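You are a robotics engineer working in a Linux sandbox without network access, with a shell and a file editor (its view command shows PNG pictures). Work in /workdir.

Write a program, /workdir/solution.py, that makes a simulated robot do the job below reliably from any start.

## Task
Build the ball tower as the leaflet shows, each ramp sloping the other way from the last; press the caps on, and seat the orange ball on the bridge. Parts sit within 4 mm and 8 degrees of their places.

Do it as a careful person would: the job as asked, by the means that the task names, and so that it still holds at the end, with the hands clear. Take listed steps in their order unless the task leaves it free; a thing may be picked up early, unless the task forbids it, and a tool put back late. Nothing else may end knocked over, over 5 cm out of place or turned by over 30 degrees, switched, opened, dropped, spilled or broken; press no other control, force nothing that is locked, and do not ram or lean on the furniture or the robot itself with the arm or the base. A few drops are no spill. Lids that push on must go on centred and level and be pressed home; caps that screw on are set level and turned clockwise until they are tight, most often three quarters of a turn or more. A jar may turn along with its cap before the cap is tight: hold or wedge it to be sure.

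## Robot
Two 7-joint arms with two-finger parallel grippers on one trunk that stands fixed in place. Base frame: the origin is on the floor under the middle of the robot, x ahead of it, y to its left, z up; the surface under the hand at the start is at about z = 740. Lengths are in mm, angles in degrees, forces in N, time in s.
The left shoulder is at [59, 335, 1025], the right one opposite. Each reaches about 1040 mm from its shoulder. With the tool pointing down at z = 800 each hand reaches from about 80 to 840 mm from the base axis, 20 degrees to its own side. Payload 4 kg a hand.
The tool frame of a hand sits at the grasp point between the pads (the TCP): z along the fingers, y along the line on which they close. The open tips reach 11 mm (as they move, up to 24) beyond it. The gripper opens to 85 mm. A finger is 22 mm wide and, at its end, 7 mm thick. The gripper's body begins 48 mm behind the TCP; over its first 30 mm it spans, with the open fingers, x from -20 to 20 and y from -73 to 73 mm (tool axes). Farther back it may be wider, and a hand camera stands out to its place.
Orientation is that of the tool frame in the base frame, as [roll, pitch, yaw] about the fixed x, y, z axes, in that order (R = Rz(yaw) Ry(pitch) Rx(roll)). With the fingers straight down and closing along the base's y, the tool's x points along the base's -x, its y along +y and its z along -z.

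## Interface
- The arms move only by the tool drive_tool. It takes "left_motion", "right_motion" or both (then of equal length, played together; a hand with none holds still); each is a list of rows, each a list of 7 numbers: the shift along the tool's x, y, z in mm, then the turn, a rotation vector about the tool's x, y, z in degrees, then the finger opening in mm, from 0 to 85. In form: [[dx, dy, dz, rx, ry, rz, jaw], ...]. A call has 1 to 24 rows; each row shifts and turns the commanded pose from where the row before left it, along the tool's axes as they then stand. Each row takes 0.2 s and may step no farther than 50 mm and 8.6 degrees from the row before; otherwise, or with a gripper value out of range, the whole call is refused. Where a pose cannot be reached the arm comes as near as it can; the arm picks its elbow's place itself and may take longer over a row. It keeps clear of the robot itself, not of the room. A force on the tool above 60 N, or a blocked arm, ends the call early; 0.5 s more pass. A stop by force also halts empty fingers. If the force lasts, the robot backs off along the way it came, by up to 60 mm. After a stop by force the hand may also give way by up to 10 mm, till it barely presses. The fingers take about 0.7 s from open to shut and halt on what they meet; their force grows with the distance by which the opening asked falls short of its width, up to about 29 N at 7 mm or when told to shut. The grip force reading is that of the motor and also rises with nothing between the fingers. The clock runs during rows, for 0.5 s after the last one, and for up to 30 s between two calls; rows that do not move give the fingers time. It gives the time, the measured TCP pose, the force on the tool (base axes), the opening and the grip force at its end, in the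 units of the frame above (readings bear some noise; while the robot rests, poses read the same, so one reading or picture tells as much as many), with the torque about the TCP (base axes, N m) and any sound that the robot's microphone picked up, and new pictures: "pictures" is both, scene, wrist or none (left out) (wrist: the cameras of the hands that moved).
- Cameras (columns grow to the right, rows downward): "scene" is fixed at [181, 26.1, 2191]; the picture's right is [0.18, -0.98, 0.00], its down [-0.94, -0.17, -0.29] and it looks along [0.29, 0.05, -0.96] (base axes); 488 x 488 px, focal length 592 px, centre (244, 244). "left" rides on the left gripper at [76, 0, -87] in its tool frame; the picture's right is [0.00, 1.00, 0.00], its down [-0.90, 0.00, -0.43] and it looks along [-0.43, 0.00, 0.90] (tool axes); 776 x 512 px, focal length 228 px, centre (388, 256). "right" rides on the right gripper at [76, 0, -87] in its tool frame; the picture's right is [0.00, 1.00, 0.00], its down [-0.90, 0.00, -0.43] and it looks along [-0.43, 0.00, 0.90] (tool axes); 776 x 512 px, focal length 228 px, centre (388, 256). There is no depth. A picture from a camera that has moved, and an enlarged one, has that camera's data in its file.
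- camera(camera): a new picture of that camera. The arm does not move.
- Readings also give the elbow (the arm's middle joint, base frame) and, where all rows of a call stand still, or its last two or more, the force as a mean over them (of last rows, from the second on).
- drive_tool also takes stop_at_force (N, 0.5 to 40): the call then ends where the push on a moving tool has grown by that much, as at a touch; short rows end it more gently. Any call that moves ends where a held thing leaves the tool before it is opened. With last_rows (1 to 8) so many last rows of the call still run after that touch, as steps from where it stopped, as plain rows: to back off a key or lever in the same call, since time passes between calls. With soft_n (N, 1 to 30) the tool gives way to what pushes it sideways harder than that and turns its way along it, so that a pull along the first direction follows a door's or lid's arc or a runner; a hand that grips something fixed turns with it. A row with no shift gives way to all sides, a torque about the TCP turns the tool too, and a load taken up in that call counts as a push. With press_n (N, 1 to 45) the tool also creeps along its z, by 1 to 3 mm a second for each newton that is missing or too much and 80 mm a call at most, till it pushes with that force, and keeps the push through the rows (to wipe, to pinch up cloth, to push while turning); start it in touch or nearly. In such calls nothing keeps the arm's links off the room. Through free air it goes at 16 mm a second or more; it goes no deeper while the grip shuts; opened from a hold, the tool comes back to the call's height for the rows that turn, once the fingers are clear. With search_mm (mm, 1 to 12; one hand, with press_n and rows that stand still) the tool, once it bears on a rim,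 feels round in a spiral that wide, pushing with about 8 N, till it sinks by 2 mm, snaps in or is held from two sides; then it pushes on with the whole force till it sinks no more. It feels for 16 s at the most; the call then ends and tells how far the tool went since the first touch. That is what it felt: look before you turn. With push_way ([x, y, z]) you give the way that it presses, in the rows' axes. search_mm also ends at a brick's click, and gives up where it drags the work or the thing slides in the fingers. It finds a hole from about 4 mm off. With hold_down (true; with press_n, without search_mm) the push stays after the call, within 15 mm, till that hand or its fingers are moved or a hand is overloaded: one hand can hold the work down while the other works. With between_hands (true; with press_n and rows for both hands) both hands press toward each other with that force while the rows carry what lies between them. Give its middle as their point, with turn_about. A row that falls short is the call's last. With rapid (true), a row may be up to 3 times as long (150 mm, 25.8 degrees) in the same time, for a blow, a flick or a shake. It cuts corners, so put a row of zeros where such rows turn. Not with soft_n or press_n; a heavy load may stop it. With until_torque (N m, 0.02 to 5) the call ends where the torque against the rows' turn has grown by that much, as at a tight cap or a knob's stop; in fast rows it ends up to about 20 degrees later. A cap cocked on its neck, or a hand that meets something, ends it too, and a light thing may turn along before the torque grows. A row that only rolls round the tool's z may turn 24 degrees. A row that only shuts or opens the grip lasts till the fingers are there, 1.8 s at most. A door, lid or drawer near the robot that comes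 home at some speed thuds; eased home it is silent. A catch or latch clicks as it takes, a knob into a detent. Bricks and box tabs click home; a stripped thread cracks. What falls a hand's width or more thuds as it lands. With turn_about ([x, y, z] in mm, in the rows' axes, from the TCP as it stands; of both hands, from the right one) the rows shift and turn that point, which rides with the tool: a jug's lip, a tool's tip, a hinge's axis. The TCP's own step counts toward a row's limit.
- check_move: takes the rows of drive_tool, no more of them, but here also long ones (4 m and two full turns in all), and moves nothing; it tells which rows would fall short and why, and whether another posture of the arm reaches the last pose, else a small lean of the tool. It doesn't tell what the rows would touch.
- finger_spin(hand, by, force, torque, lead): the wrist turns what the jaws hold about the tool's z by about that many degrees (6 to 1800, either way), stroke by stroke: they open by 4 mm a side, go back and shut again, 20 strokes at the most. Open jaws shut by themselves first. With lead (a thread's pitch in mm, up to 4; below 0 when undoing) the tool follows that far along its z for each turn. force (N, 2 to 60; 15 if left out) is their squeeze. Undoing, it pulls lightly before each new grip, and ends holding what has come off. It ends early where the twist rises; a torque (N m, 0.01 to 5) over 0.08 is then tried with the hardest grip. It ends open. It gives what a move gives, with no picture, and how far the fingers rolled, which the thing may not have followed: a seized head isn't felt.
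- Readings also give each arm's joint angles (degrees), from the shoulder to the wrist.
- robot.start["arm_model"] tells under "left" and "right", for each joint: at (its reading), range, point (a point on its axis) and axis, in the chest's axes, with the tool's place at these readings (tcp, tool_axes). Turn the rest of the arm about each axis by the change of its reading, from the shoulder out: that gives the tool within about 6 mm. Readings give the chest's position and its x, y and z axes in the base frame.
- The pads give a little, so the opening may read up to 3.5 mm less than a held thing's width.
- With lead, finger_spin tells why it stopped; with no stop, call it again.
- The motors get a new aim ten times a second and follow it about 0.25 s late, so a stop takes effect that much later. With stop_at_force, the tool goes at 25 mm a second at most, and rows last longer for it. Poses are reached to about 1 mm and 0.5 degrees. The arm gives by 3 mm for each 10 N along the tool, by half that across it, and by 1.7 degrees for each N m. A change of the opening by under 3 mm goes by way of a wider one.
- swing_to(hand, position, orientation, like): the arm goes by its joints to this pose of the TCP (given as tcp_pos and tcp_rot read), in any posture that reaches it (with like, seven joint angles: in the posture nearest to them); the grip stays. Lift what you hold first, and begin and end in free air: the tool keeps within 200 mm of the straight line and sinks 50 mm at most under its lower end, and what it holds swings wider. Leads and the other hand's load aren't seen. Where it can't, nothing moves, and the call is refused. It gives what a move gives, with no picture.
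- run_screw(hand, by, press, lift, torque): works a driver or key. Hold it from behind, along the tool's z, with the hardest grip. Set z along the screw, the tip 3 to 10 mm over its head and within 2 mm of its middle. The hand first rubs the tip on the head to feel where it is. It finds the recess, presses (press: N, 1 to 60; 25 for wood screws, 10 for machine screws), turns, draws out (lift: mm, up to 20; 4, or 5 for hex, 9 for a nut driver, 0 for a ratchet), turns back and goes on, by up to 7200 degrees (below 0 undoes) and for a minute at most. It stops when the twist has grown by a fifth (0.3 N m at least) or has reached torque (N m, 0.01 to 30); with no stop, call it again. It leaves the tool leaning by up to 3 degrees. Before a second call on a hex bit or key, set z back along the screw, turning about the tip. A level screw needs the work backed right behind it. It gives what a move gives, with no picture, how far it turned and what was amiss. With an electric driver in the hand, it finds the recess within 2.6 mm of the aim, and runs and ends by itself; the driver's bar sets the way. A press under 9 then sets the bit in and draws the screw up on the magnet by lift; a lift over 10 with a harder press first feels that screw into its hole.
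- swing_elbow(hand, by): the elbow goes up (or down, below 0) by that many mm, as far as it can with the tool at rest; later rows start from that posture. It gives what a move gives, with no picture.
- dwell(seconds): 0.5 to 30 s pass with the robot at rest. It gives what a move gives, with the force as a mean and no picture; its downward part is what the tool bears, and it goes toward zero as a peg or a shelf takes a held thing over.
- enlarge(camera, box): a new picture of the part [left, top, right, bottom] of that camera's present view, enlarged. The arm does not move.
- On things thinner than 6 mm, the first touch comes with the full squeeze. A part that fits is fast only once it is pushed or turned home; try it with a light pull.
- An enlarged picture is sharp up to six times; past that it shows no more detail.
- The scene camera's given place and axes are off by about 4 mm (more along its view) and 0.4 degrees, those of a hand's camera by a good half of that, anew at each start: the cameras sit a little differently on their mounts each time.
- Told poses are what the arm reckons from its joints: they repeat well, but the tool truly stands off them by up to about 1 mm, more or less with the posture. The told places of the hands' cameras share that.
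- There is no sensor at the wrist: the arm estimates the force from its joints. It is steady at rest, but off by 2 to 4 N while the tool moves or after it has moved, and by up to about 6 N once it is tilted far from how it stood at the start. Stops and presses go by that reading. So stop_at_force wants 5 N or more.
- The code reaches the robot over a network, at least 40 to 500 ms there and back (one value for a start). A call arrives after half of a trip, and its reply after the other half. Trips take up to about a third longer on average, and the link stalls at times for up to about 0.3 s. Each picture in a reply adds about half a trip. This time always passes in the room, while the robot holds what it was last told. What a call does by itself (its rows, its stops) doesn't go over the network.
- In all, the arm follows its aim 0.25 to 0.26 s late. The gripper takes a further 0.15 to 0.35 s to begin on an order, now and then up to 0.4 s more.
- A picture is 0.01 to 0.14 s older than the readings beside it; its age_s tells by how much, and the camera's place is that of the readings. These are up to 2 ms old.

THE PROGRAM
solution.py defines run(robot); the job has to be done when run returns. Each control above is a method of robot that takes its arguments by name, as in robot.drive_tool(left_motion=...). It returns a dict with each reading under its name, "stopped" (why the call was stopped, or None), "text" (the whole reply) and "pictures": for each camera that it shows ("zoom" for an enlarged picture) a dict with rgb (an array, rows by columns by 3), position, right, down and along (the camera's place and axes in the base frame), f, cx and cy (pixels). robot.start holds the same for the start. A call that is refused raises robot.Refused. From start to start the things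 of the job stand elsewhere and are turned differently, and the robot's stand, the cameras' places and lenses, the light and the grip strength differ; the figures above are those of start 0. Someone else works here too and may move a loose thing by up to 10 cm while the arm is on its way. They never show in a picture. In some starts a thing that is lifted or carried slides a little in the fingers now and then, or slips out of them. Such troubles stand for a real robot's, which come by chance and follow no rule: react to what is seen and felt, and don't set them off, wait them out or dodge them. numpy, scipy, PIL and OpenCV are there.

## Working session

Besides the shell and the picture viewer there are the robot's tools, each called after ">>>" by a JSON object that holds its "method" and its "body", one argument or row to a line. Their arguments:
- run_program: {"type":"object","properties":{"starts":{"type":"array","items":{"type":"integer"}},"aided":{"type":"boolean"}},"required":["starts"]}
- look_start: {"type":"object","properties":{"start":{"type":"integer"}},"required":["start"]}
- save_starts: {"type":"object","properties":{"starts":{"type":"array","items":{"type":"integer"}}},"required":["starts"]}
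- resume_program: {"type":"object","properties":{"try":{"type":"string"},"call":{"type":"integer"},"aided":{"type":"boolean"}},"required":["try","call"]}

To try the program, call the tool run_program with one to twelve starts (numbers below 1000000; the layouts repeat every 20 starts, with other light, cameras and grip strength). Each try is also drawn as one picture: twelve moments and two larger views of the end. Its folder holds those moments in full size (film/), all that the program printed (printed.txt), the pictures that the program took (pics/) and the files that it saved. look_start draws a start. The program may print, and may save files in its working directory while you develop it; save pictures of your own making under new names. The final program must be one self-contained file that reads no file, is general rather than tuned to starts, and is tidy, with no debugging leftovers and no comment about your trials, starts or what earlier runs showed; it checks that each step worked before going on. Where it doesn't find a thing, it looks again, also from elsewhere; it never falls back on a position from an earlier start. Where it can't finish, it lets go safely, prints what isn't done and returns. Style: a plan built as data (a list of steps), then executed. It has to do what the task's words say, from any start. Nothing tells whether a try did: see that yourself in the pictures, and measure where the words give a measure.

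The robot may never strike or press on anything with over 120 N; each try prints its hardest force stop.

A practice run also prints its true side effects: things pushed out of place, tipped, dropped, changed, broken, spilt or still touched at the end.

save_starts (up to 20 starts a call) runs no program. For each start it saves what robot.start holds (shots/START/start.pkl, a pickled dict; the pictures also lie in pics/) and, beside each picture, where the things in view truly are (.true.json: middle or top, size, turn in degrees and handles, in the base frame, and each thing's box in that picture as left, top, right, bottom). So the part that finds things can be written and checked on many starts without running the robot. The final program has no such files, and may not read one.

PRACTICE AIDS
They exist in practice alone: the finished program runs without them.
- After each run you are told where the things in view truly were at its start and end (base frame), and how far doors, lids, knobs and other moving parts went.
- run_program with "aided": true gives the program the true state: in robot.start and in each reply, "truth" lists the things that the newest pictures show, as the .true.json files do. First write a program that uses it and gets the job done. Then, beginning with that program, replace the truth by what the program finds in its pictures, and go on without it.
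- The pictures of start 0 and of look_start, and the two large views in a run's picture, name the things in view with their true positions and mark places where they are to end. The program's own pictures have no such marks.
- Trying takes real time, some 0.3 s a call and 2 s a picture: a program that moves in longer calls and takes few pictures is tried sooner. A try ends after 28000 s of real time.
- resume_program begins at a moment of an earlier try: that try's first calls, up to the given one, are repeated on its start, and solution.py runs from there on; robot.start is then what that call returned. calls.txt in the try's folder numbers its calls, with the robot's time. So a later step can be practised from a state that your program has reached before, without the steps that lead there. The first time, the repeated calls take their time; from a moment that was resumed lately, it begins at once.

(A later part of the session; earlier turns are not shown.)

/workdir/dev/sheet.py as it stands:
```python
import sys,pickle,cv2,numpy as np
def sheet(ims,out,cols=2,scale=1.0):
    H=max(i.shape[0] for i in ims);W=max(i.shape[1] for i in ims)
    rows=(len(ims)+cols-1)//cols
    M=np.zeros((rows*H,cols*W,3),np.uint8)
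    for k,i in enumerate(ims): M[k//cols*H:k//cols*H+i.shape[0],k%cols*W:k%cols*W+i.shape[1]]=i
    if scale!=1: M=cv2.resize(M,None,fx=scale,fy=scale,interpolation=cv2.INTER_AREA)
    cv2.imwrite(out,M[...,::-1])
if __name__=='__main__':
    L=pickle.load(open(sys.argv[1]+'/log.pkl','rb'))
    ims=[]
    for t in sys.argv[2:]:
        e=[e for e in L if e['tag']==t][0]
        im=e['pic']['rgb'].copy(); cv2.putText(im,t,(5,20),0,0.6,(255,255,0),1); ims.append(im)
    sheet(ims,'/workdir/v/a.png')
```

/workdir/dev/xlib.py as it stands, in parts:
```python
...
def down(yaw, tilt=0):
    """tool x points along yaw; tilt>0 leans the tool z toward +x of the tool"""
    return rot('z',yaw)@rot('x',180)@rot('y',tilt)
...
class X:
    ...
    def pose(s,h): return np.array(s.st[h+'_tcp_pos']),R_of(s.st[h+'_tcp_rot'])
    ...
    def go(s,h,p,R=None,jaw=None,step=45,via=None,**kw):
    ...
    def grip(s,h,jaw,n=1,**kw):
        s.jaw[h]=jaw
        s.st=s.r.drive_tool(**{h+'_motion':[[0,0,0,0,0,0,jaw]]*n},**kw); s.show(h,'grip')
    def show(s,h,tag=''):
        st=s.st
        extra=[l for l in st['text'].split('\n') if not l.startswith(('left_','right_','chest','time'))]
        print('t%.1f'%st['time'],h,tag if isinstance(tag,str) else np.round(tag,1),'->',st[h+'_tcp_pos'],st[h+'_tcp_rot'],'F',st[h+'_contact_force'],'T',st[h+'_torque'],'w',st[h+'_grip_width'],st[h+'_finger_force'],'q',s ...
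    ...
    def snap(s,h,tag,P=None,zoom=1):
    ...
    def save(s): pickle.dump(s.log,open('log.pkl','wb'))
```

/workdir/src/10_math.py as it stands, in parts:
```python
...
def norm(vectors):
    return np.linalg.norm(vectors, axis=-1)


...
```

View /workdir/v/a.png

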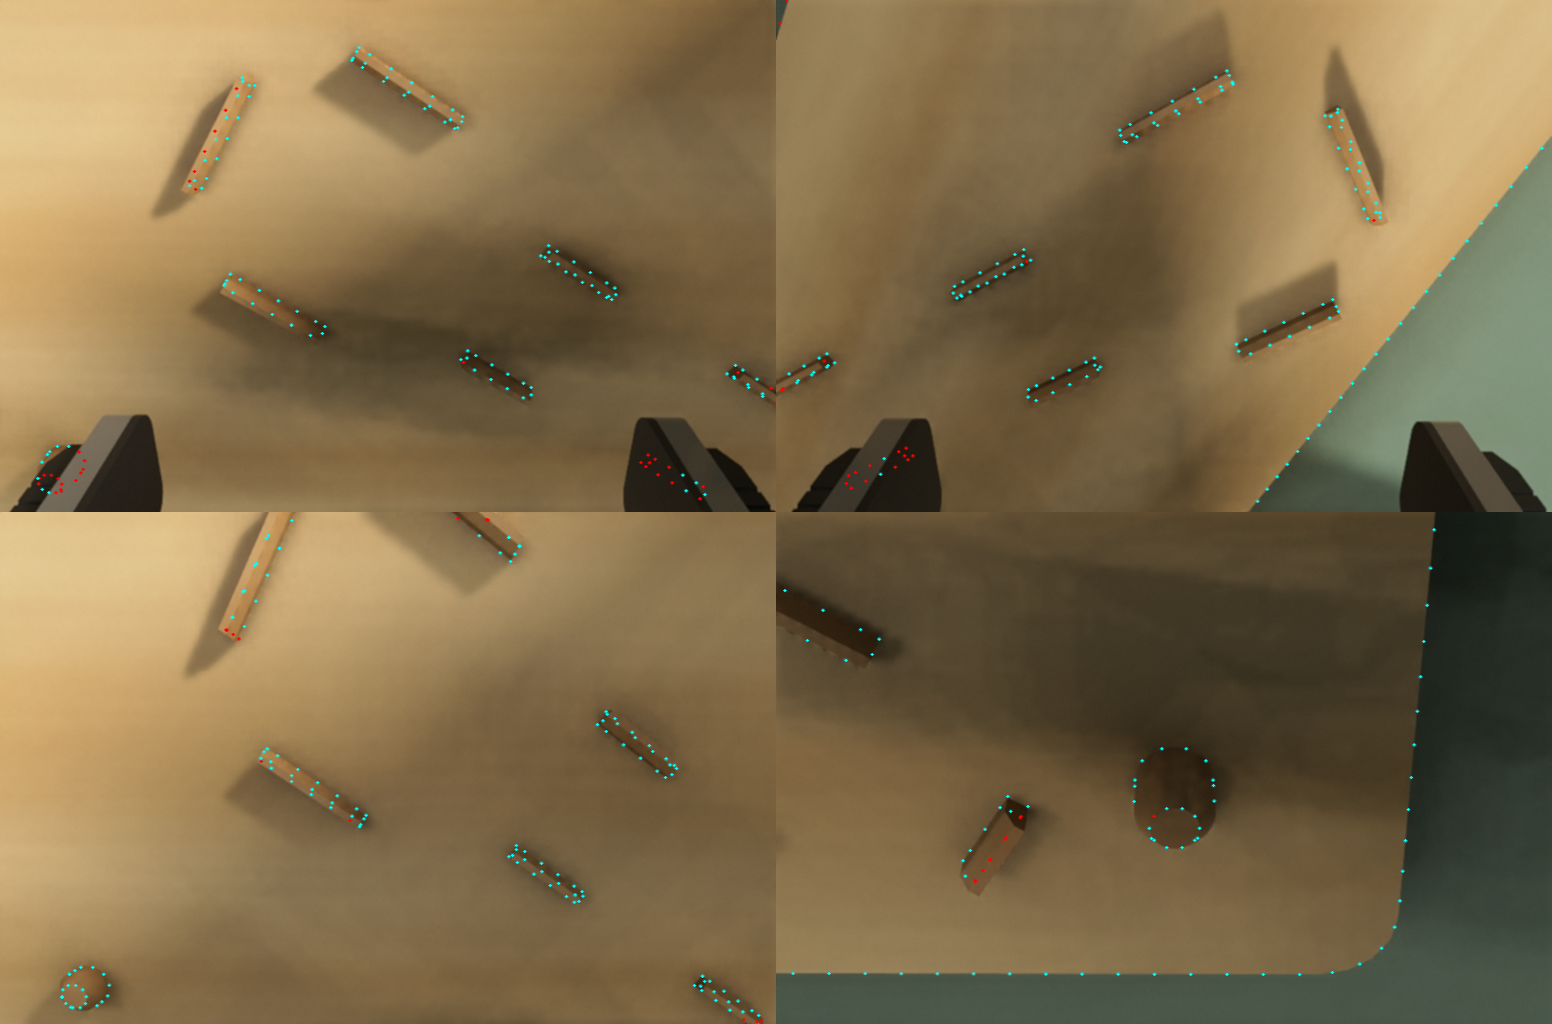

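```bash
cd /workdir; cat >> dev/xlib.py <<'EOF'
def short(s,h,tag=''):
    st=s.st
    extra=[l[:110] for l in st['text'].split('\n') if not l.startswith(('left_','right_','chest','time','left joints','right joints'))]
    print('t%.1f'%st['time'],h[0],tag if isinstance(tag,str) else np.round(tag,1),'->',st[h+'_tcp_pos'],st[h+'_tcp_rot'],'F',st[h+'_contact_force'],'w',st[h+'_grip_width'],st[h+'_finger_force'],'q7',st[h+'_joint angles'][6],extra or '')
X.show=short
def fine(x,h,p,R,n=3):
    x.go(h,p,R)
    for i in range(n):
        x.st=x.r.drive_tool(**{h+'_motion':[[0,0,0,0,0,0,x.jaw[h]]]})
        q,Q=x.pose(h)
        if np.linalg.norm(q-p)<0.35 and np.degrees(Rot.from_matrix(Q.T@R).magnitude())<0.2: break
        x.go(h,p,R)
EOF
cat > dev/e4.py <<'EOF'
def run(robot):
    x=X(robot); L='left'; Rr='right'
    def pick(h,xy,z,yaw,jaw):
        x.go(h,[*xy,850],down(yaw),jaw=jaw); fine(x,h,np.array([*xy,z]),down(yaw)); x.grip(h,0); x.go(h,[*xy,880])
    def place(h,xy,z,yaw,jaw,tag,up=13,off=(0,0),extra=(0,)):
        xy=np.array(xy)+off
        x.go(h,[*xy,880],down(yaw)); fine(x,h,np.array([*xy,z+up]),down(yaw)); x.snap(h,tag+'_over',[388,260],2.5)
        for e in extra:
            p,R=x.pose(h); d=p[2]-z+e
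            n=max(int(d/1.5),1)
            x.st=robot.drive_tool(**{h+'_motion':[[0,0,d/n,0,0,0,0]]*n+[[0,0,0,0,0,0,0]]*3}); x.show(h,tag+' down z=%.1f'%(z-e))
        x.snap(h,tag+'_in',[388,260],2.5)
        x.grip(h,jaw,3); p,R=x.pose(h); x.go(h,p+[0,0,70]); x.snap(h,tag+'_after',[388,230],2.5)
    x.go(Rr,[450,-300,950],down(120))
    x.go(L,[450,200,950],down(278))
    pick(L,[418,191.96],771,278,75); place(L,[557.15-27.5,115.1-38.0],791,238,70,'catch')
    x.go(L,[683.7,90.9,880],down(262.4))
    pick(L,[683.7,90.9],771,262.4,50); x.go(L,[600,150,880],down(340)); place(L,[557.15+20.2,115.1+38.4],791,58,42,'runout')
    x.go(L,[500,400,950],down(330))
    pick(Rr,[435,-31],778,90,45); place(Rr,[602.15,230.1],798,60,40,'yelA',extra=(-4,0,3))
    pick(Rr,[730,-214],778,90,40); place(Rr,[602.15,0.1],798,90,40,'yelB',off=(1.5,0),extra=(-4,0,3))
    pick(Rr,[507,-184],771,92,45); place(Rr,[602.15,115.1],829,90,45,'ramp',extra=(-4,0,3))
    x.go(Rr,[450,-300,950],down(90))
    pick(L,[695.55,188.4],767,270,40); x.go(L,[690,190,920]); place(L,[602.15,230.1],839,270,40,'cap',extra=(-4,0,3,6))
    x.go(L,[602.15,230.1,839]); x.grip(L,0); x.st=robot.dwell(seconds=.5); x.show(L,'dwell')
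    for i in range(4):
        p,R=x.pose(L); x.go(L,p+[0,0,3]); x.st=robot.dwell(seconds=.5); x.show(L,'dwell')
    x.snap(L,'pull',[388,260],2.5)
    x.save()
EOF
cat dev/xlib.py dev/e4.py > solution.py
```

```text
(no output)
```

>>> {"method": "run_program", "body": {
  "starts": [0],
  "aided": true
}}

```text
start 0: the program crashed; ended at 92 s after 73 calls; force stops 0; side effects: tower yellow is still touched; picture: runs/006_start0/film.png
truly, at the start (base frame, mm): tower base middle [557.0, 115.0, 755.0], turned -90.0 degrees; run-out middle [684.0, 91.0, 754.0], turned -98.0 degrees; catch pad middle [418.0, 192.0, 749.0], turned -82.0 degrees; yellow pillar middle [435.0, -31.0, 764.0], turned -87.0 degrees; yellow pillar middle [730.0, -214.0, 764.0], turned 157.0 degrees; tower ramp middle [418.0, 427.0, 759.0], turned 56.0 degrees; blue pillar middle [713.0, -360.0, 760.0], turned 102.0 degrees; red pillar middle [376.0, 11.0, 753.0], turned 123.0 degrees; tower ramp middle [507.0, -184.0, 759.0], turned -88.0 degrees; blue pillar middle [664.0, -141.0, 760.0], turned 32.0 degrees; red pillar middle [825.0, -244.0, 753.0], turned -25.0 degrees; tower ramp middle [550.0, 455.0, 759.0], turned -89.0 degrees; blue pillar middle [755.0, -130.0, 760.0], turned 99.0 degrees; red pillar middle [399.0, -156.0, 753.0], turned 159.0 degrees; tower ramp middle [588.0, -215.0, 759.0], turned -86.0 degrees; blue pillar middle [681.0, -217.0, 760.0], turned -69.0 degrees
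truly, at the end (base frame, mm): tower base middle [557.0, 115.0, 755.0], turned -90.0 degrees; run-out middle [577.0, 153.0, 774.0], turned 58.0 degrees; catch pad middle [422.0, 222.0, 749.0], turned -81.0 degrees; yellow pillar middle [572.0, 186.0, 850.0], turned -112.0 degrees; yellow pillar middle [730.0, -214.0, 764.0], turned 157.0 degrees; tower ramp middle [418.0, 427.0, 759.0], turned 56.0 degrees; blue pillar middle [713.0, -360.0, 760.0], turned 102.0 degrees; red pillar middle [376.0, 11.0, 753.0], turned 123.0 degrees; tower ramp middle [507.0, -184.0, 759.0], turned -88.0 degrees; blue pillar middle [664.0, -141.0, 760.0], turned 32.0 degrees; red pillar middle [825.0, -244.0, 753.0], turned -25.0 degrees; tower ramp middle [550.0, 455.0, 759.0], turned -89.0 degrees; blue pillar middle [755.0, -130.0, 760.0], turned 99.0 degrees; red pillar middle [399.0, -156.0, 753.0], turned 159.0 degrees; tower ramp middle [588.0, -215.0, 759.0], turned -86.0 degrees; blue pillar middle [681.0, -217.0, 760.0], turned -69.0 degrees
[434.4, -31.1, 777.3] [-180.0, -0.3, 89.9] F [-0.9, 0.7, -0.6] w 45.1 0.1 q7 36.1 
t76.0 r [435 -31 778] -> [435.5, -31.0, 778.7] [179.9, 0.2, 89.9] F [-0.5, -0.2, -1.9] w 45.1 0.1 q7 35.8 
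t77.5 r grip -> [435.5, -30.8, 778.5] [179.9, 0.2, 89.9] F [-0.6, 0.1, -1.7] w 22.7 29.0 q7 35.8 
t79.5 r [435 -31 880] -> [434.8, -31.4, 878.5] [179.9, 0.2, 89.9] F [0.4, -0.1, -1.0] w 22.7 28.7 q7 39.0 
t83.0 r [602.2 230.1 880. ] -> [566.8, 177.1, 881.0] [-179.9, -0.3, 66.0] F [-0.6, -0.4, -1.2] w 22.7 28.5 q7 20.8 ['right hand out of reach, approached as far as the arm can: row 6 (row 6: joint 4 at its end (1 is at the shoul']
t84.2 r [602.2 230.1 811. ] -> [568.8, 179.6, 876.6] [179.7, -0.5, 66.0] F [-2.1, 1.1, -1.3] w 22.7 28.7 q7 20.8 ['right hand out of reach, approached as far as the arm can: row 1 (row 1: joint 4 at its end (1 is at the shoul']
t86.5 r [602.2 230.1 811. ] -> [569.6, 181.8, 872.6] [179.7, -0.7, 65.5] F [0.5, 0.4, -1.2] w 22.7 28.9 q7 20.3 ['right hand out of reach, approached as far as the arm can: row 1 (row 1: joint 4 at its end (1 is at the shoul']
t88.8 r [602.2 230.1 811. ] -> [570.3, 183.8, 868.0] [179.6, -0.9, 65.1] F [-0.5, -0.7, -1.2] w 22.7 29.3 q7 19.8 ['right hand out of reach, approached as far as the arm can: row 1 (row 1: joint 4 at its end (1 is at the shoul']
t91.1 r [602.2 230.1 811. ] -> [571.5, 185.4, 864.4] [179.5, -1.1, 64.6] F [-0.3, 0.1, -0.9] w 22.7 29.1 q7 19.3 ['right hand out of reach, approached as far as the arm can: row 1 (row 1: joint 4 at its end (1 is at the shoul']
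Traceback (most recent call last):
  File "solution.py", line 85, in run
    pick(Rr,[435,-31],778,90,45); place(Rr,[602.15,230.1],798,60,40,'yelA',extra=(-4,0,3))
                                  ~~~~~^^^^^^^^^^^^^^^^^^^^^^^^^^^^^^^^^^^^^^^^^^^^^^^^^^^
  File "solution.py", line 76, in place
    x.st=robot.drive_tool(**{h+'_motion':[[0,0,d/n,0,0,0,0]]*n+[[0,0,0,0,0,0,0]]*3}); x.show(h,tag+' down z=%.1f'%(z-e))
         ~~~~~~~~~~~~~~~~^^^^^^^^^^^^^^^^^^^^^^^^^^^^^^^^^^^^^^^^^^^^^^^^^^^^^^^^^^^
Refused: the rows must be a list of 1 to 24 entries
```

```bash
cd /workdir; head -42 runs/006_start0/printed.txt | cut -c1-150; cat > dev/zs.py <<'EOF'
import sys,glob,cv2
from sheet import sheet
fs=sorted(glob.glob(sys.argv[1]+'/pics/*.png'))
sel=sys.argv[2:]
ims=[]
for k in sel:
    f=[f for f in fs if f.split('/')[-1].startswith('%03d_'%int(k))][0] if k.isdigit() else fs[int(k)]
    im=cv2.imread(f)[...,::-1].copy(); cv2.putText(im,f.split('/')[-1],(5,20),0,0.6,(255,255,0),1); ims.append(im)
sheet(ims,'/workdir/v/a.png',cols=3,scale=.6)
EOF
ls runs/006_start0/pics/*.png; python3 dev/zs.py runs/006_start0 -7 -6 -5 -4 -3 -2
```

```text
t2.2 r [ 450 -300  950] -> [449.1, -300.7, 949.2] [-179.8, -0.3, 120.0] F [-0.1, 0.3, -0.9] w 85.3 0.0 q7 104.6 
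t5.5 l [450 200 950] -> [450.2, 199.4, 949.8] [-180.0, 0.1, -82.0] F [0.3, 1.6, 0.5] w 85.3 0.0 q7 58.7 
t6.8 l [418. 192. 850.] -> [417.6, 192.1, 849.4] [179.9, 0.2, -82.0] F [-0.7, 1.7, -0.8] w 75.3 0.0 q7 53.2 
t7.8 l [418. 192. 771.] -> [418.4, 191.8, 771.9] [-179.8, -0.4, -82.0] F [-0.6, 1.7, 3.5] w 75.6 1.2 q7 50.7 
t9.6 l [418. 192. 771.] -> [418.5, 191.4, 771.6] [-179.8, 0.1, -82.0] F [0.2, 0.7, 5.5] w 75.9 2.1 q7 50.1 
t11.4 l [418. 192. 771.] -> [418.4, 191.4, 771.9] [179.8, -0.1, -82.1] F [0.6, 0.4, 5.7] w 75.9 1.6 q7 50.6 
t13.1 l [418. 192. 771.] -> [418.6, 191.6, 771.7] [179.9, -0.1, -82.2] F [1.0, -0.9, 6.7] w 75.9 1.6 q7 50.7 
t15.7 l grip -> [420.2, 190.2, 780.9] [-179.6, -0.3, -81.9] F [-1.5, -0.8, 27.6] w 0.0 19.1 q7 50.5 
t16.8 l [418. 192. 880.] -> [417.2, 192.6, 803.6] [-179.9, -0.1, -81.8] F [0.3, 0.2, 1.7] w 0.0 23.4 q7 52.2 ['stopped in row 3 (left hand): the held 
t18.8 l [529.6  77.1 880. ] -> [528.5, 78.4, 877.8] [179.8, 0.0, -122.0] F [-0.6, -0.5, 2.2] w 0.0 23.3 q7 81.4 
t19.9 l [529.6  77.1 804. ] -> [530.5, 76.5, 804.1] [179.9, 0.0, -122.0] F [-0.5, 0.9, -0.5] w 0.0 23.8 q7 79.3 
t21.7 l [529.6  77.1 804. ] -> [530.0, 76.9, 803.8] [179.9, 0.0, -122.0] F [-1.1, 1.3, -0.3] w 0.0 23.6 q7 79.3 
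t23.4 l [529.6  77.1 804. ] -> [529.9, 78.0, 803.8] [179.9, -0.1, -122.0] F [-1.6, 1.3, 0.2] w 0.0 23.3 q7 79.3 
t25.2 l [529.6  77.1 804. ] -> [529.0, 76.9, 803.9] [-179.7, 0.3, -122.0] F [-1.3, 3.0, 0.1] w 0.0 23.4 q7 78.8 
t28.3 l catch down z=791.0 -> [529.1, 76.4, 791.5] [-179.7, 0.3, -122.0] F [-0.6, 2.0, -0.4] w 0.0 23.3 q7 78.4 
t30.6 l grip -> [529.2, 76.4, 791.6] [-179.7, 0.3, -122.0] F [-0.7, 2.2, -0.3] w 70.5 0.0 q7 78.4 
t31.7 l [529.2  76.4 861.6] -> [528.7, 77.0, 862.5] [-179.6, 0.2, -122.0] F [0.3, -0.1, 1.4] w 69.9 0.0 q7 80.3 
t33.6 l [683.7  90.9 880. ] -> [684.1, 91.1, 878.3] [179.6, -0.5, -97.7] F [0.5, -0.5, 0.5] w 70.5 0.0 q7 71.9 
t35.1 l [683.7  90.9 850. ] -> [683.9, 90.2, 850.2] [-179.9, 0.3, -97.6] F [1.1, -0.5, 0.4] w 50.0 0.1 q7 70.9 
t36.3 l [683.7  90.9 771. ] -> [684.1, 91.7, 771.2] [-179.9, 0.3, -97.6] F [1.6, 0.9, -1.2] w 50.5 0.0 q7 70.1 
t38.0 l [683.7  90.9 771. ] -> [683.4, 91.1, 771.2] [-179.7, -0.2, -97.6] F [1.5, 0.2, -0.4] w 50.5 0.0 q7 70.2 
t39.7 l [683.7  90.9 771. ] -> [683.1, 90.5, 770.3] [179.6, 0.1, -97.6] F [1.2, 0.7, -0.4] w 50.5 0.0 q7 70.3 
t41.7 l [683.7  90.9 771. ] -> [684.3, 91.3, 771.1] [-179.7, -0.2, -97.6] F [0.8, 0.7, -0.6] w 50.0 0.1 q7 70.3 
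t43.4 l grip -> [684.3, 91.3, 771.4] [-179.7, -0.2, -97.6] F [0.9, 0.6, -0.4] w 28.9 29.2 q7 70.3 
t45.1 l [683.7  90.9 880. ] -> [684.1, 90.1, 880.1] [-179.7, -0.2, -97.6] F [1.7, 1.3, -0.1] w 28.9 28.7 q7 71.4 
t47.8 l [600 150 880] -> [600.2, 150.0, 880.2] [-179.9, 0.0, -20.0] F [0.2, -0.6, -1.1] w 28.9 29.0 q7 2.3 
t50.4 l [577.4 153.5 880. ] -> [577.5, 153.3, 879.8] [180.0, 0.3, 57.9] F [0.6, 0.0, -0.4] w 28.9 28.7 q7 -65.0 
t51.5 l [577.4 153.5 804. ] -> [577.6, 153.2, 804.5] [-179.9, -0.2, 58.3] F [0.7, 1.3, 0.0] w 28.9 28.9 q7 -63.9 
t53.2 l [577.4 153.5 804. ] -> [576.9, 153.8, 804.0] [179.9, 0.2, 57.8] F [1.4, 1.1, -0.2] w 28.9 28.8 q7 -63.0 
t55.0 l [577.4 153.5 804. ] -> [578.0, 153.8, 804.1] [-179.8, -0.2, 58.2] F [0.7, -0.6, 0.2] w 28.9 28.7 q7 -63.8 
t56.7 l [577.4 153.5 804. ] -> [576.7, 153.2, 803.8] [179.9, 0.2, 57.8] F [0.0, 0.0, 0.2] w 28.9 28.2 q7 -63.1 
t59.9 l runout down z=791.0 -> [577.4, 153.0, 791.6] [179.9, 0.2, 57.7] F [0.6, 0.2, 1.4] w 28.9 28.6 q7 -62.8 
t61.8 l grip -> [577.5, 153.0, 791.0] [179.9, 0.2, 57.8] F [0.8, 0.7, 1.1] w 42.1 0.0 q7 -62.8 
t62.9 l [577.5 153.  861. ] -> [577.1, 153.2, 861.7] [179.8, 0.1, 57.8] F [1.5, 1.1, -1.1] w 42.1 0.0 q7 -64.5 
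t66.0 l [500 400 950] -> [500.7, 400.4, 950.2] [-180.0, -0.4, -30.1] F [1.8, -0.3, -1.4] w 42.1 0.0 q7 39.6 
t68.8 r [435 -31 850] -> [435.1, -32.1, 850.8] [-179.9, 0.1, 90.2] F [-1.1, 0.1, -1.2] w 45.1 0.1 q7 38.8 
t70.7 r [435 -31 778] -> [435.0, -30.0, 777.7] [180.0, 0.0, 89.7] F [-1.5, -0.1, -0.3] w 45.1 0.0 q7 35.7 
t72.4 r [435 -31 778] -> [435.2, -31.0, 778.8] [180.0, 0.0, 90.3] F [1.1, 1.0, -1.0] w 45.1 0.0 q7 36.2 
t74.3 r [435 -31 778] -> [434.4, -31.1, 777.3] [-180.0, -0.3, 89.9] F [-0.9, 0.7, -0.6] w 45.1 0.1 q7 36.1 
t76.0 r [435 -31 778] -> [435.5, -31.0, 778.7] [179.9, 0.2, 89.9] F [-0.5, -0.2, -1.9] w 45.1 0.1 q7 35.8 
t77.5 r grip -> [435.5, -30.8, 778.5] [179.9, 0.2, 89.9] F [-0.6, 0.1, -1.7] w 22.7 29.0 q7 35.8 
t79.5 r [435 -31 880] -> [434.8, -31.4, 878.5] [179.9, 0.2, 89.9] F [0.4, -0.1, -1.0] w 22.7 28.7 q7 39.0 
runs/006_start0/pics/000_left.png
runs/006_start0/pics/000_right.png
runs/006_start0/pics/000_scene.png
runs/006_start0/pics/025_zoom.png
runs/006_start0/pics/028_zoom.png
runs/006_start0/pics/031_zoom.png
runs/006_start0/pics/057_zoom.png
runs/006_start0/pics/059_zoom.png
runs/006_start0/pics/063_zoom.png
runs/006_start0/pics/088_zoom.png
```

View /workdir/v/a.png

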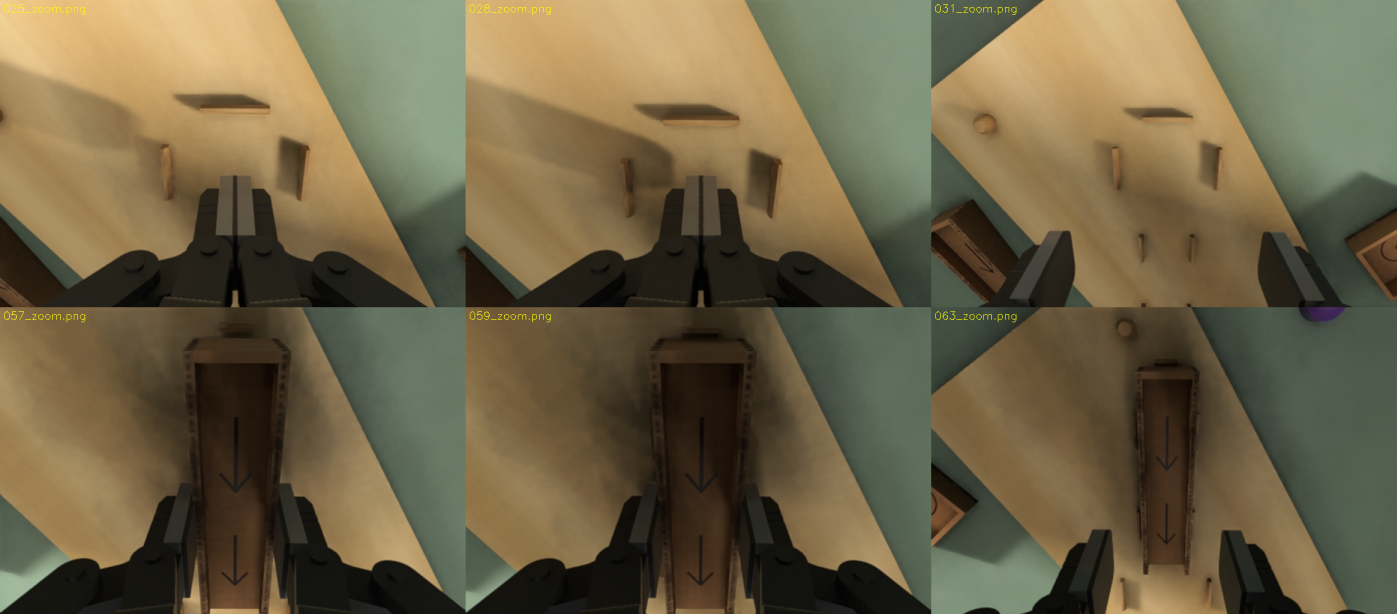

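```bash
cd /workdir; cat >> dev/xlib.py <<'EOF'
class Y(X):
    """tracks the commanded pose"""
    def __init__(s,robot):
        X.__init__(s,robot); s.cmd={h:X.pose(s,h) for h in('left','right')}
    def rows(s,h,p,R,jaw,step=45,via=None):
        keep=s.pose; s.pose=lambda hh:s.cmd[hh]
        r=X.rows(s,h,p,R,jaw,step,via); s.pose=keep; s.cmd[h]=(np.array(p,float),R); return r
    def err(s,h,p,R):
        q,Q=s.pose(h); return np.r_[q-p,Rot.from_matrix(Q@R.T).as_rotvec(degrees=True)]
    def hold(s,h,n=2): s.st=s.r.drive_tool(**{h+'_motion':[[0,0,0,0,0,0,s.jaw[h]]]*n})
EOF
cat > dev/e5.py <<'EOF'
def run(robot):
    x=Y(robot); L='left'; Rr='right'; rng=np.random.default_rng(0)
    np.set_printoptions(precision=2,suppress=True,linewidth=200)
    sh=X.show; X.show=lambda *a:None
    x.go(Rr,[450,-300,950],down(120))
    E=[]
    for i in range(12):
        p=np.array([rng.uniform(450,620),rng.uniform(50,250),rng.uniform(860,980)]); R=down(rng.uniform(230,340))
        x.go(L,p+[0,0,50],R); x.go(L,p+[0,0,13],R,step=10); e=[x.err(L,p+[0,0,13],R)]
        x.hold(L); e.append(x.err(L,p+[0,0,13],R))
        c=-.5*e[-1] if i%2 else np.zeros(6)
        R2=Rot.from_rotvec(c[3:],degrees=True).as_matrix()@R
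        x.go(L,p+c[:3]+[0,0,13],R2); x.hold(L); e.append(x.err(L,p+[0,0,13],R))
        x.go(L,p+c[:3]+[0,0,8],R2,step=1.5); e.append(x.err(L,p+[0,0,8],R))
        x.go(L,p+c[:3],R2,step=1.5); e.append(x.err(L,p,R)); E.append(e)
    E=np.array(E); print('nocorr\n',np.sqrt((E[0::2]**2).mean(0))); print('corr\n',np.sqrt((E[1::2]**2).mean(0))); print(E[:4])
    X.show=sh
    def pick(h,xy,z,yaw,jaw):
        x.go(h,[*xy,880],down(yaw),jaw=jaw); x.go(h,[*xy,z+50]); x.snap(h,'pre',[388,250],2)
        ts=[t for t in x.log[-1]['truth'] if np.hypot(*(np.array(t['centre'][:2])-xy))<40]; print([(t['name'],t['centre']) for t in ts])
        x.go(h,np.array([*xy,z]),down(yaw),step=15); x.grip(h,0); x.go(h,[*xy,880],down(yaw))
    def place(h,xy,z,yaw,jaw,tag,up=13,off=(0,0),extra=(0,)):
        xy=np.array(xy)+off; R=down(yaw)
        x.go(h,[*xy,900],R); x.go(h,[*xy,z+up],R,step=20)
        for e in extra:
            x.go(h,[*xy,z-e],R,step=1.5); x.hold(h,3); x.show(h,tag+' held')
        x.snap(h,tag+'_in',[388,260],2.5)
        x.go(h,[*xy,z],R,step=1.5)
        x.grip(h,jaw,3); x.go(h,[*xy,z+70],R); x.snap(h,tag+'_after',[388,230],2.5)
        print([(t['name'],t['centre'],t['tilt']) for t in x.log[-1]['truth'] if t['foot_top_z'][0]>745])
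    pick(L,[435,-31],778,300,45); place(L,[602.15,230.1],798,300,40,'yelA',extra=(-4,0,3))
    x.go(L,[500,400,950],down(300))
    pick(Rr,[730,-214],778,90,40); place(Rr,[602.15,0.1],798,90,40,'yelB',off=(1.5,0),extra=(-4,0,3))
    pick(Rr,[507,-184],771,92,45); place(Rr,[602.15,115.1],829,90,45,'ramp',extra=(-4,0,3))
    x.go(Rr,[450,-300,950],down(90))
    pick(L,[695.55,188.4],767,270,40); place(L,[602.15,230.1],839,270,40,'cap',extra=(-4,-2,0,3,6))
    R=down(270)
    x.go(L,[602.15,230.1,839],R,step=15); x.grip(L,0); x.hold(L,3); x.show(L,'dwell')
    for i in range(4):
        x.go(L,[602.15,230.1,842+3*i],R); x.hold(L,3); x.show(L,'dwell')
    x.snap(L,'pull',[388,260],2.5)
    x.save()
EOF
cat dev/xlib.py dev/e5.py > solution.py
```

```text
(no output)
```

>>> {"method": "run_program", "body": {
  "starts": [0],
  "aided": true
}}

```text
start 0: the program ran to its end; ended at 246 s after 179 calls; force stops 0; side effects: tower cap is still touched; picture: runs/007_start0/film.png
truly, at the start (base frame, mm): tower base middle [557.0, 115.0, 755.0], turned -90.0 degrees; run-out middle [684.0, 91.0, 754.0], turned -98.0 degrees; catch pad middle [418.0, 192.0, 749.0], turned -82.0 degrees; yellow pillar middle [435.0, -31.0, 764.0], turned -87.0 degrees; yellow pillar middle [730.0, -214.0, 764.0], turned 157.0 degrees; tower ramp middle [418.0, 427.0, 759.0], turned 56.0 degrees; blue pillar middle [713.0, -360.0, 760.0], turned 102.0 degrees; red pillar middle [376.0, 11.0, 753.0], turned 123.0 degrees; tower ramp middle [507.0, -184.0, 759.0], turned -88.0 degrees; blue pillar middle [664.0, -141.0, 760.0], turned 32.0 degrees; red pillar middle [825.0, -244.0, 753.0], turned -25.0 degrees; tower ramp middle [550.0, 455.0, 759.0], turned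 -89.0 degrees; blue pillar middle [755.0, -130.0, 760.0], turned 99.0 degrees; red pillar middle [399.0, -156.0, 753.0], turned 159.0 degrees; tower ramp middle [588.0, -215.0, 759.0], turned -86.0 degrees; blue pillar middle [681.0, -217.0, 760.0], turned -69.0 degrees
truly, at the end (base frame, mm): tower base middle [557.0, 115.0, 755.0], turned -90.0 degrees; run-out middle [684.0, 91.0, 754.0], turned -98.0 degrees; catch pad middle [418.0, 192.0, 749.0], turned -82.0 degrees; yellow pillar middle [602.0, 230.0, 784.0], turned -92.0 degrees; yellow pillar middle [602.0, 0.0, 784.0], turned 157.0 degrees; tower ramp middle [418.0, 427.0, 759.0], turned 56.0 degrees; blue pillar middle [713.0, -360.0, 760.0], turned 102.0 degrees; red pillar middle [376.0, 11.0, 753.0], turned 123.0 degrees; tower ramp middle [602.0, 115.0, 817.0], turned -90.0 degrees; blue pillar middle [664.0, -141.0, 760.0], turned 32.0 degrees; red pillar middle [825.0, -244.0, 753.0], turned -25.0 degrees; tower ramp middle [550.0, 455.0, 759.0], turned -89.0 degrees; blue pillar middle [755.0, -130.0, 760.0], turned 99.0 degrees; red pillar middle [399.0, -156.0, 753.0], turned 159.0 degrees; tower ramp middle [588.0, -215.0, 759.0], turned -86.0 degrees; blue pillar middle [681.0, -217.0, 760.0], turned -69.0 degrees
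[602.2 230.1 841. ] -> [602.5, 229.9, 846.8] [-180.0, 0.0, -90.0] F [1.0, -0.8, -0.4] w 20.5 28.9 q7 75.8 
t220.7 l cap held -> [602.6, 229.9, 847.1] [-180.0, 0.0, -90.0] F [1.0, -1.0, -0.4] w 20.5 28.8 q7 75.8 
t221.7 l [602.2 230.1 839. ] -> [602.6, 230.0, 845.5] [-180.0, 0.0, -90.0] F [0.3, -0.7, 0.8] w 20.5 28.8 q7 75.8 
t223.0 l cap held -> [602.6, 230.0, 845.5] [-180.0, 0.0, -90.0] F [0.3, -0.8, 0.7] w 20.5 28.8 q7 75.8 
t224.1 l [602.2 230.1 836. ] -> [602.6, 230.0, 845.5] [-180.0, 0.0, -90.0] F [-1.1, -0.2, 5.3] w 20.5 28.4 q7 75.8 
t225.4 l cap held -> [602.6, 230.0, 845.5] [-180.0, 0.0, -90.0] F [-1.1, -0.3, 5.3] w 20.5 28.5 q7 75.8 
t226.4 l [602.2 230.1 833. ] -> [602.7, 230.0, 845.5] [-180.0, 0.0, -90.0] F [-2.8, 0.2, 10.3] w 20.5 29.3 q7 75.8 
t227.7 l cap held -> [602.7, 230.0, 845.5] [-180.0, 0.0, -90.0] F [-2.8, 0.2, 10.3] w 20.5 28.7 q7 75.8 
t229.5 l [602.2 230.1 839. ] -> [602.6, 230.0, 845.5] [-180.0, 0.0, -90.0] F [0.0, -0.5, 0.9] w 20.5 28.9 q7 75.8 
t231.2 l grip -> [602.6, 230.0, 845.5] [-180.0, 0.0, -90.0] F [-0.2, -0.6, 0.2] w 40.8 0.0 q7 75.8 
t232.2 l [602.2 230.1 909. ] -> [602.2, 230.2, 916.2] [-179.9, 0.0, -90.0] F [0.1, 0.5, 0.9] w 40.8 0.1 q7 76.1 
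[('yellow pillar', [602.0, 230.0, 784.0], 0), ('yellow pillar', [602.0, 0.0, 784.0], 0), ('tower ramp', [602.0, 115.0, 817.0], 0)]
t234.2 l [602.2 230.1 839. ] -> [602.5, 229.6, 845.1] [-180.0, 0.0, -89.9] F [1.6, 1.5, 1.4] w 40.8 0.0 q7 75.3 
t235.6 l grip -> [602.5, 229.6, 845.3] [-180.0, 0.0, -90.0] F [1.4, 1.6, 1.3] w 20.5 29.1 q7 75.4 
t237.0 l dwell -> [602.5, 229.6, 845.3] [-180.0, 0.0, -90.0] F [1.2, 1.3, 1.3] w 20.5 29.0 q7 75.4 
t237.9 l [602.2 230.1 842. ] -> [602.7, 229.7, 848.5] [-180.0, 0.0, -90.0] F [0.7, 1.7, 1.1] w 20.5 29.1 q7 75.4 
t239.1 l dwell -> [602.6, 229.7, 848.2] [-180.0, 0.0, -90.0] F [0.6, 1.6, 1.2] w 20.5 28.5 q7 75.4 
t240.0 l [602.2 230.1 845. ] -> [602.4, 229.7, 851.6] [-180.0, 0.0, -90.0] F [0.2, 1.8, 1.2] w 20.5 28.5 q7 75.4 
t241.3 l dwell -> [602.2, 229.7, 851.4] [-180.0, 0.0, -90.0] F [0.3, 1.7, 1.4] w 20.5 28.4 q7 75.4 
t242.2 l [602.2 230.1 848. ] -> [602.4, 229.7, 854.9] [-180.0, 0.0, -90.0] F [1.1, 1.2, 1.3] w 20.5 29.0 q7 75.4 
t243.5 l dwell -> [602.4, 229.7, 854.5] [-180.0, 0.0, -90.0] F [1.0, 1.3, 1.3] w 20.5 28.8 q7 75.4 
t244.4 l [602.2 230.1 851. ] -> [602.1, 229.9, 858.0] [-180.0, 0.0, -90.0] F [0.7, 0.8, 1.1] w 20.5 28.5 q7 75.4 
t245.7 l dwell -> [602.1, 229.9, 857.6] [-180.0, 0.0, -90.0] F [0.7, 0.7, 1.6] w 20.5 28.7 q7 75.4
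```

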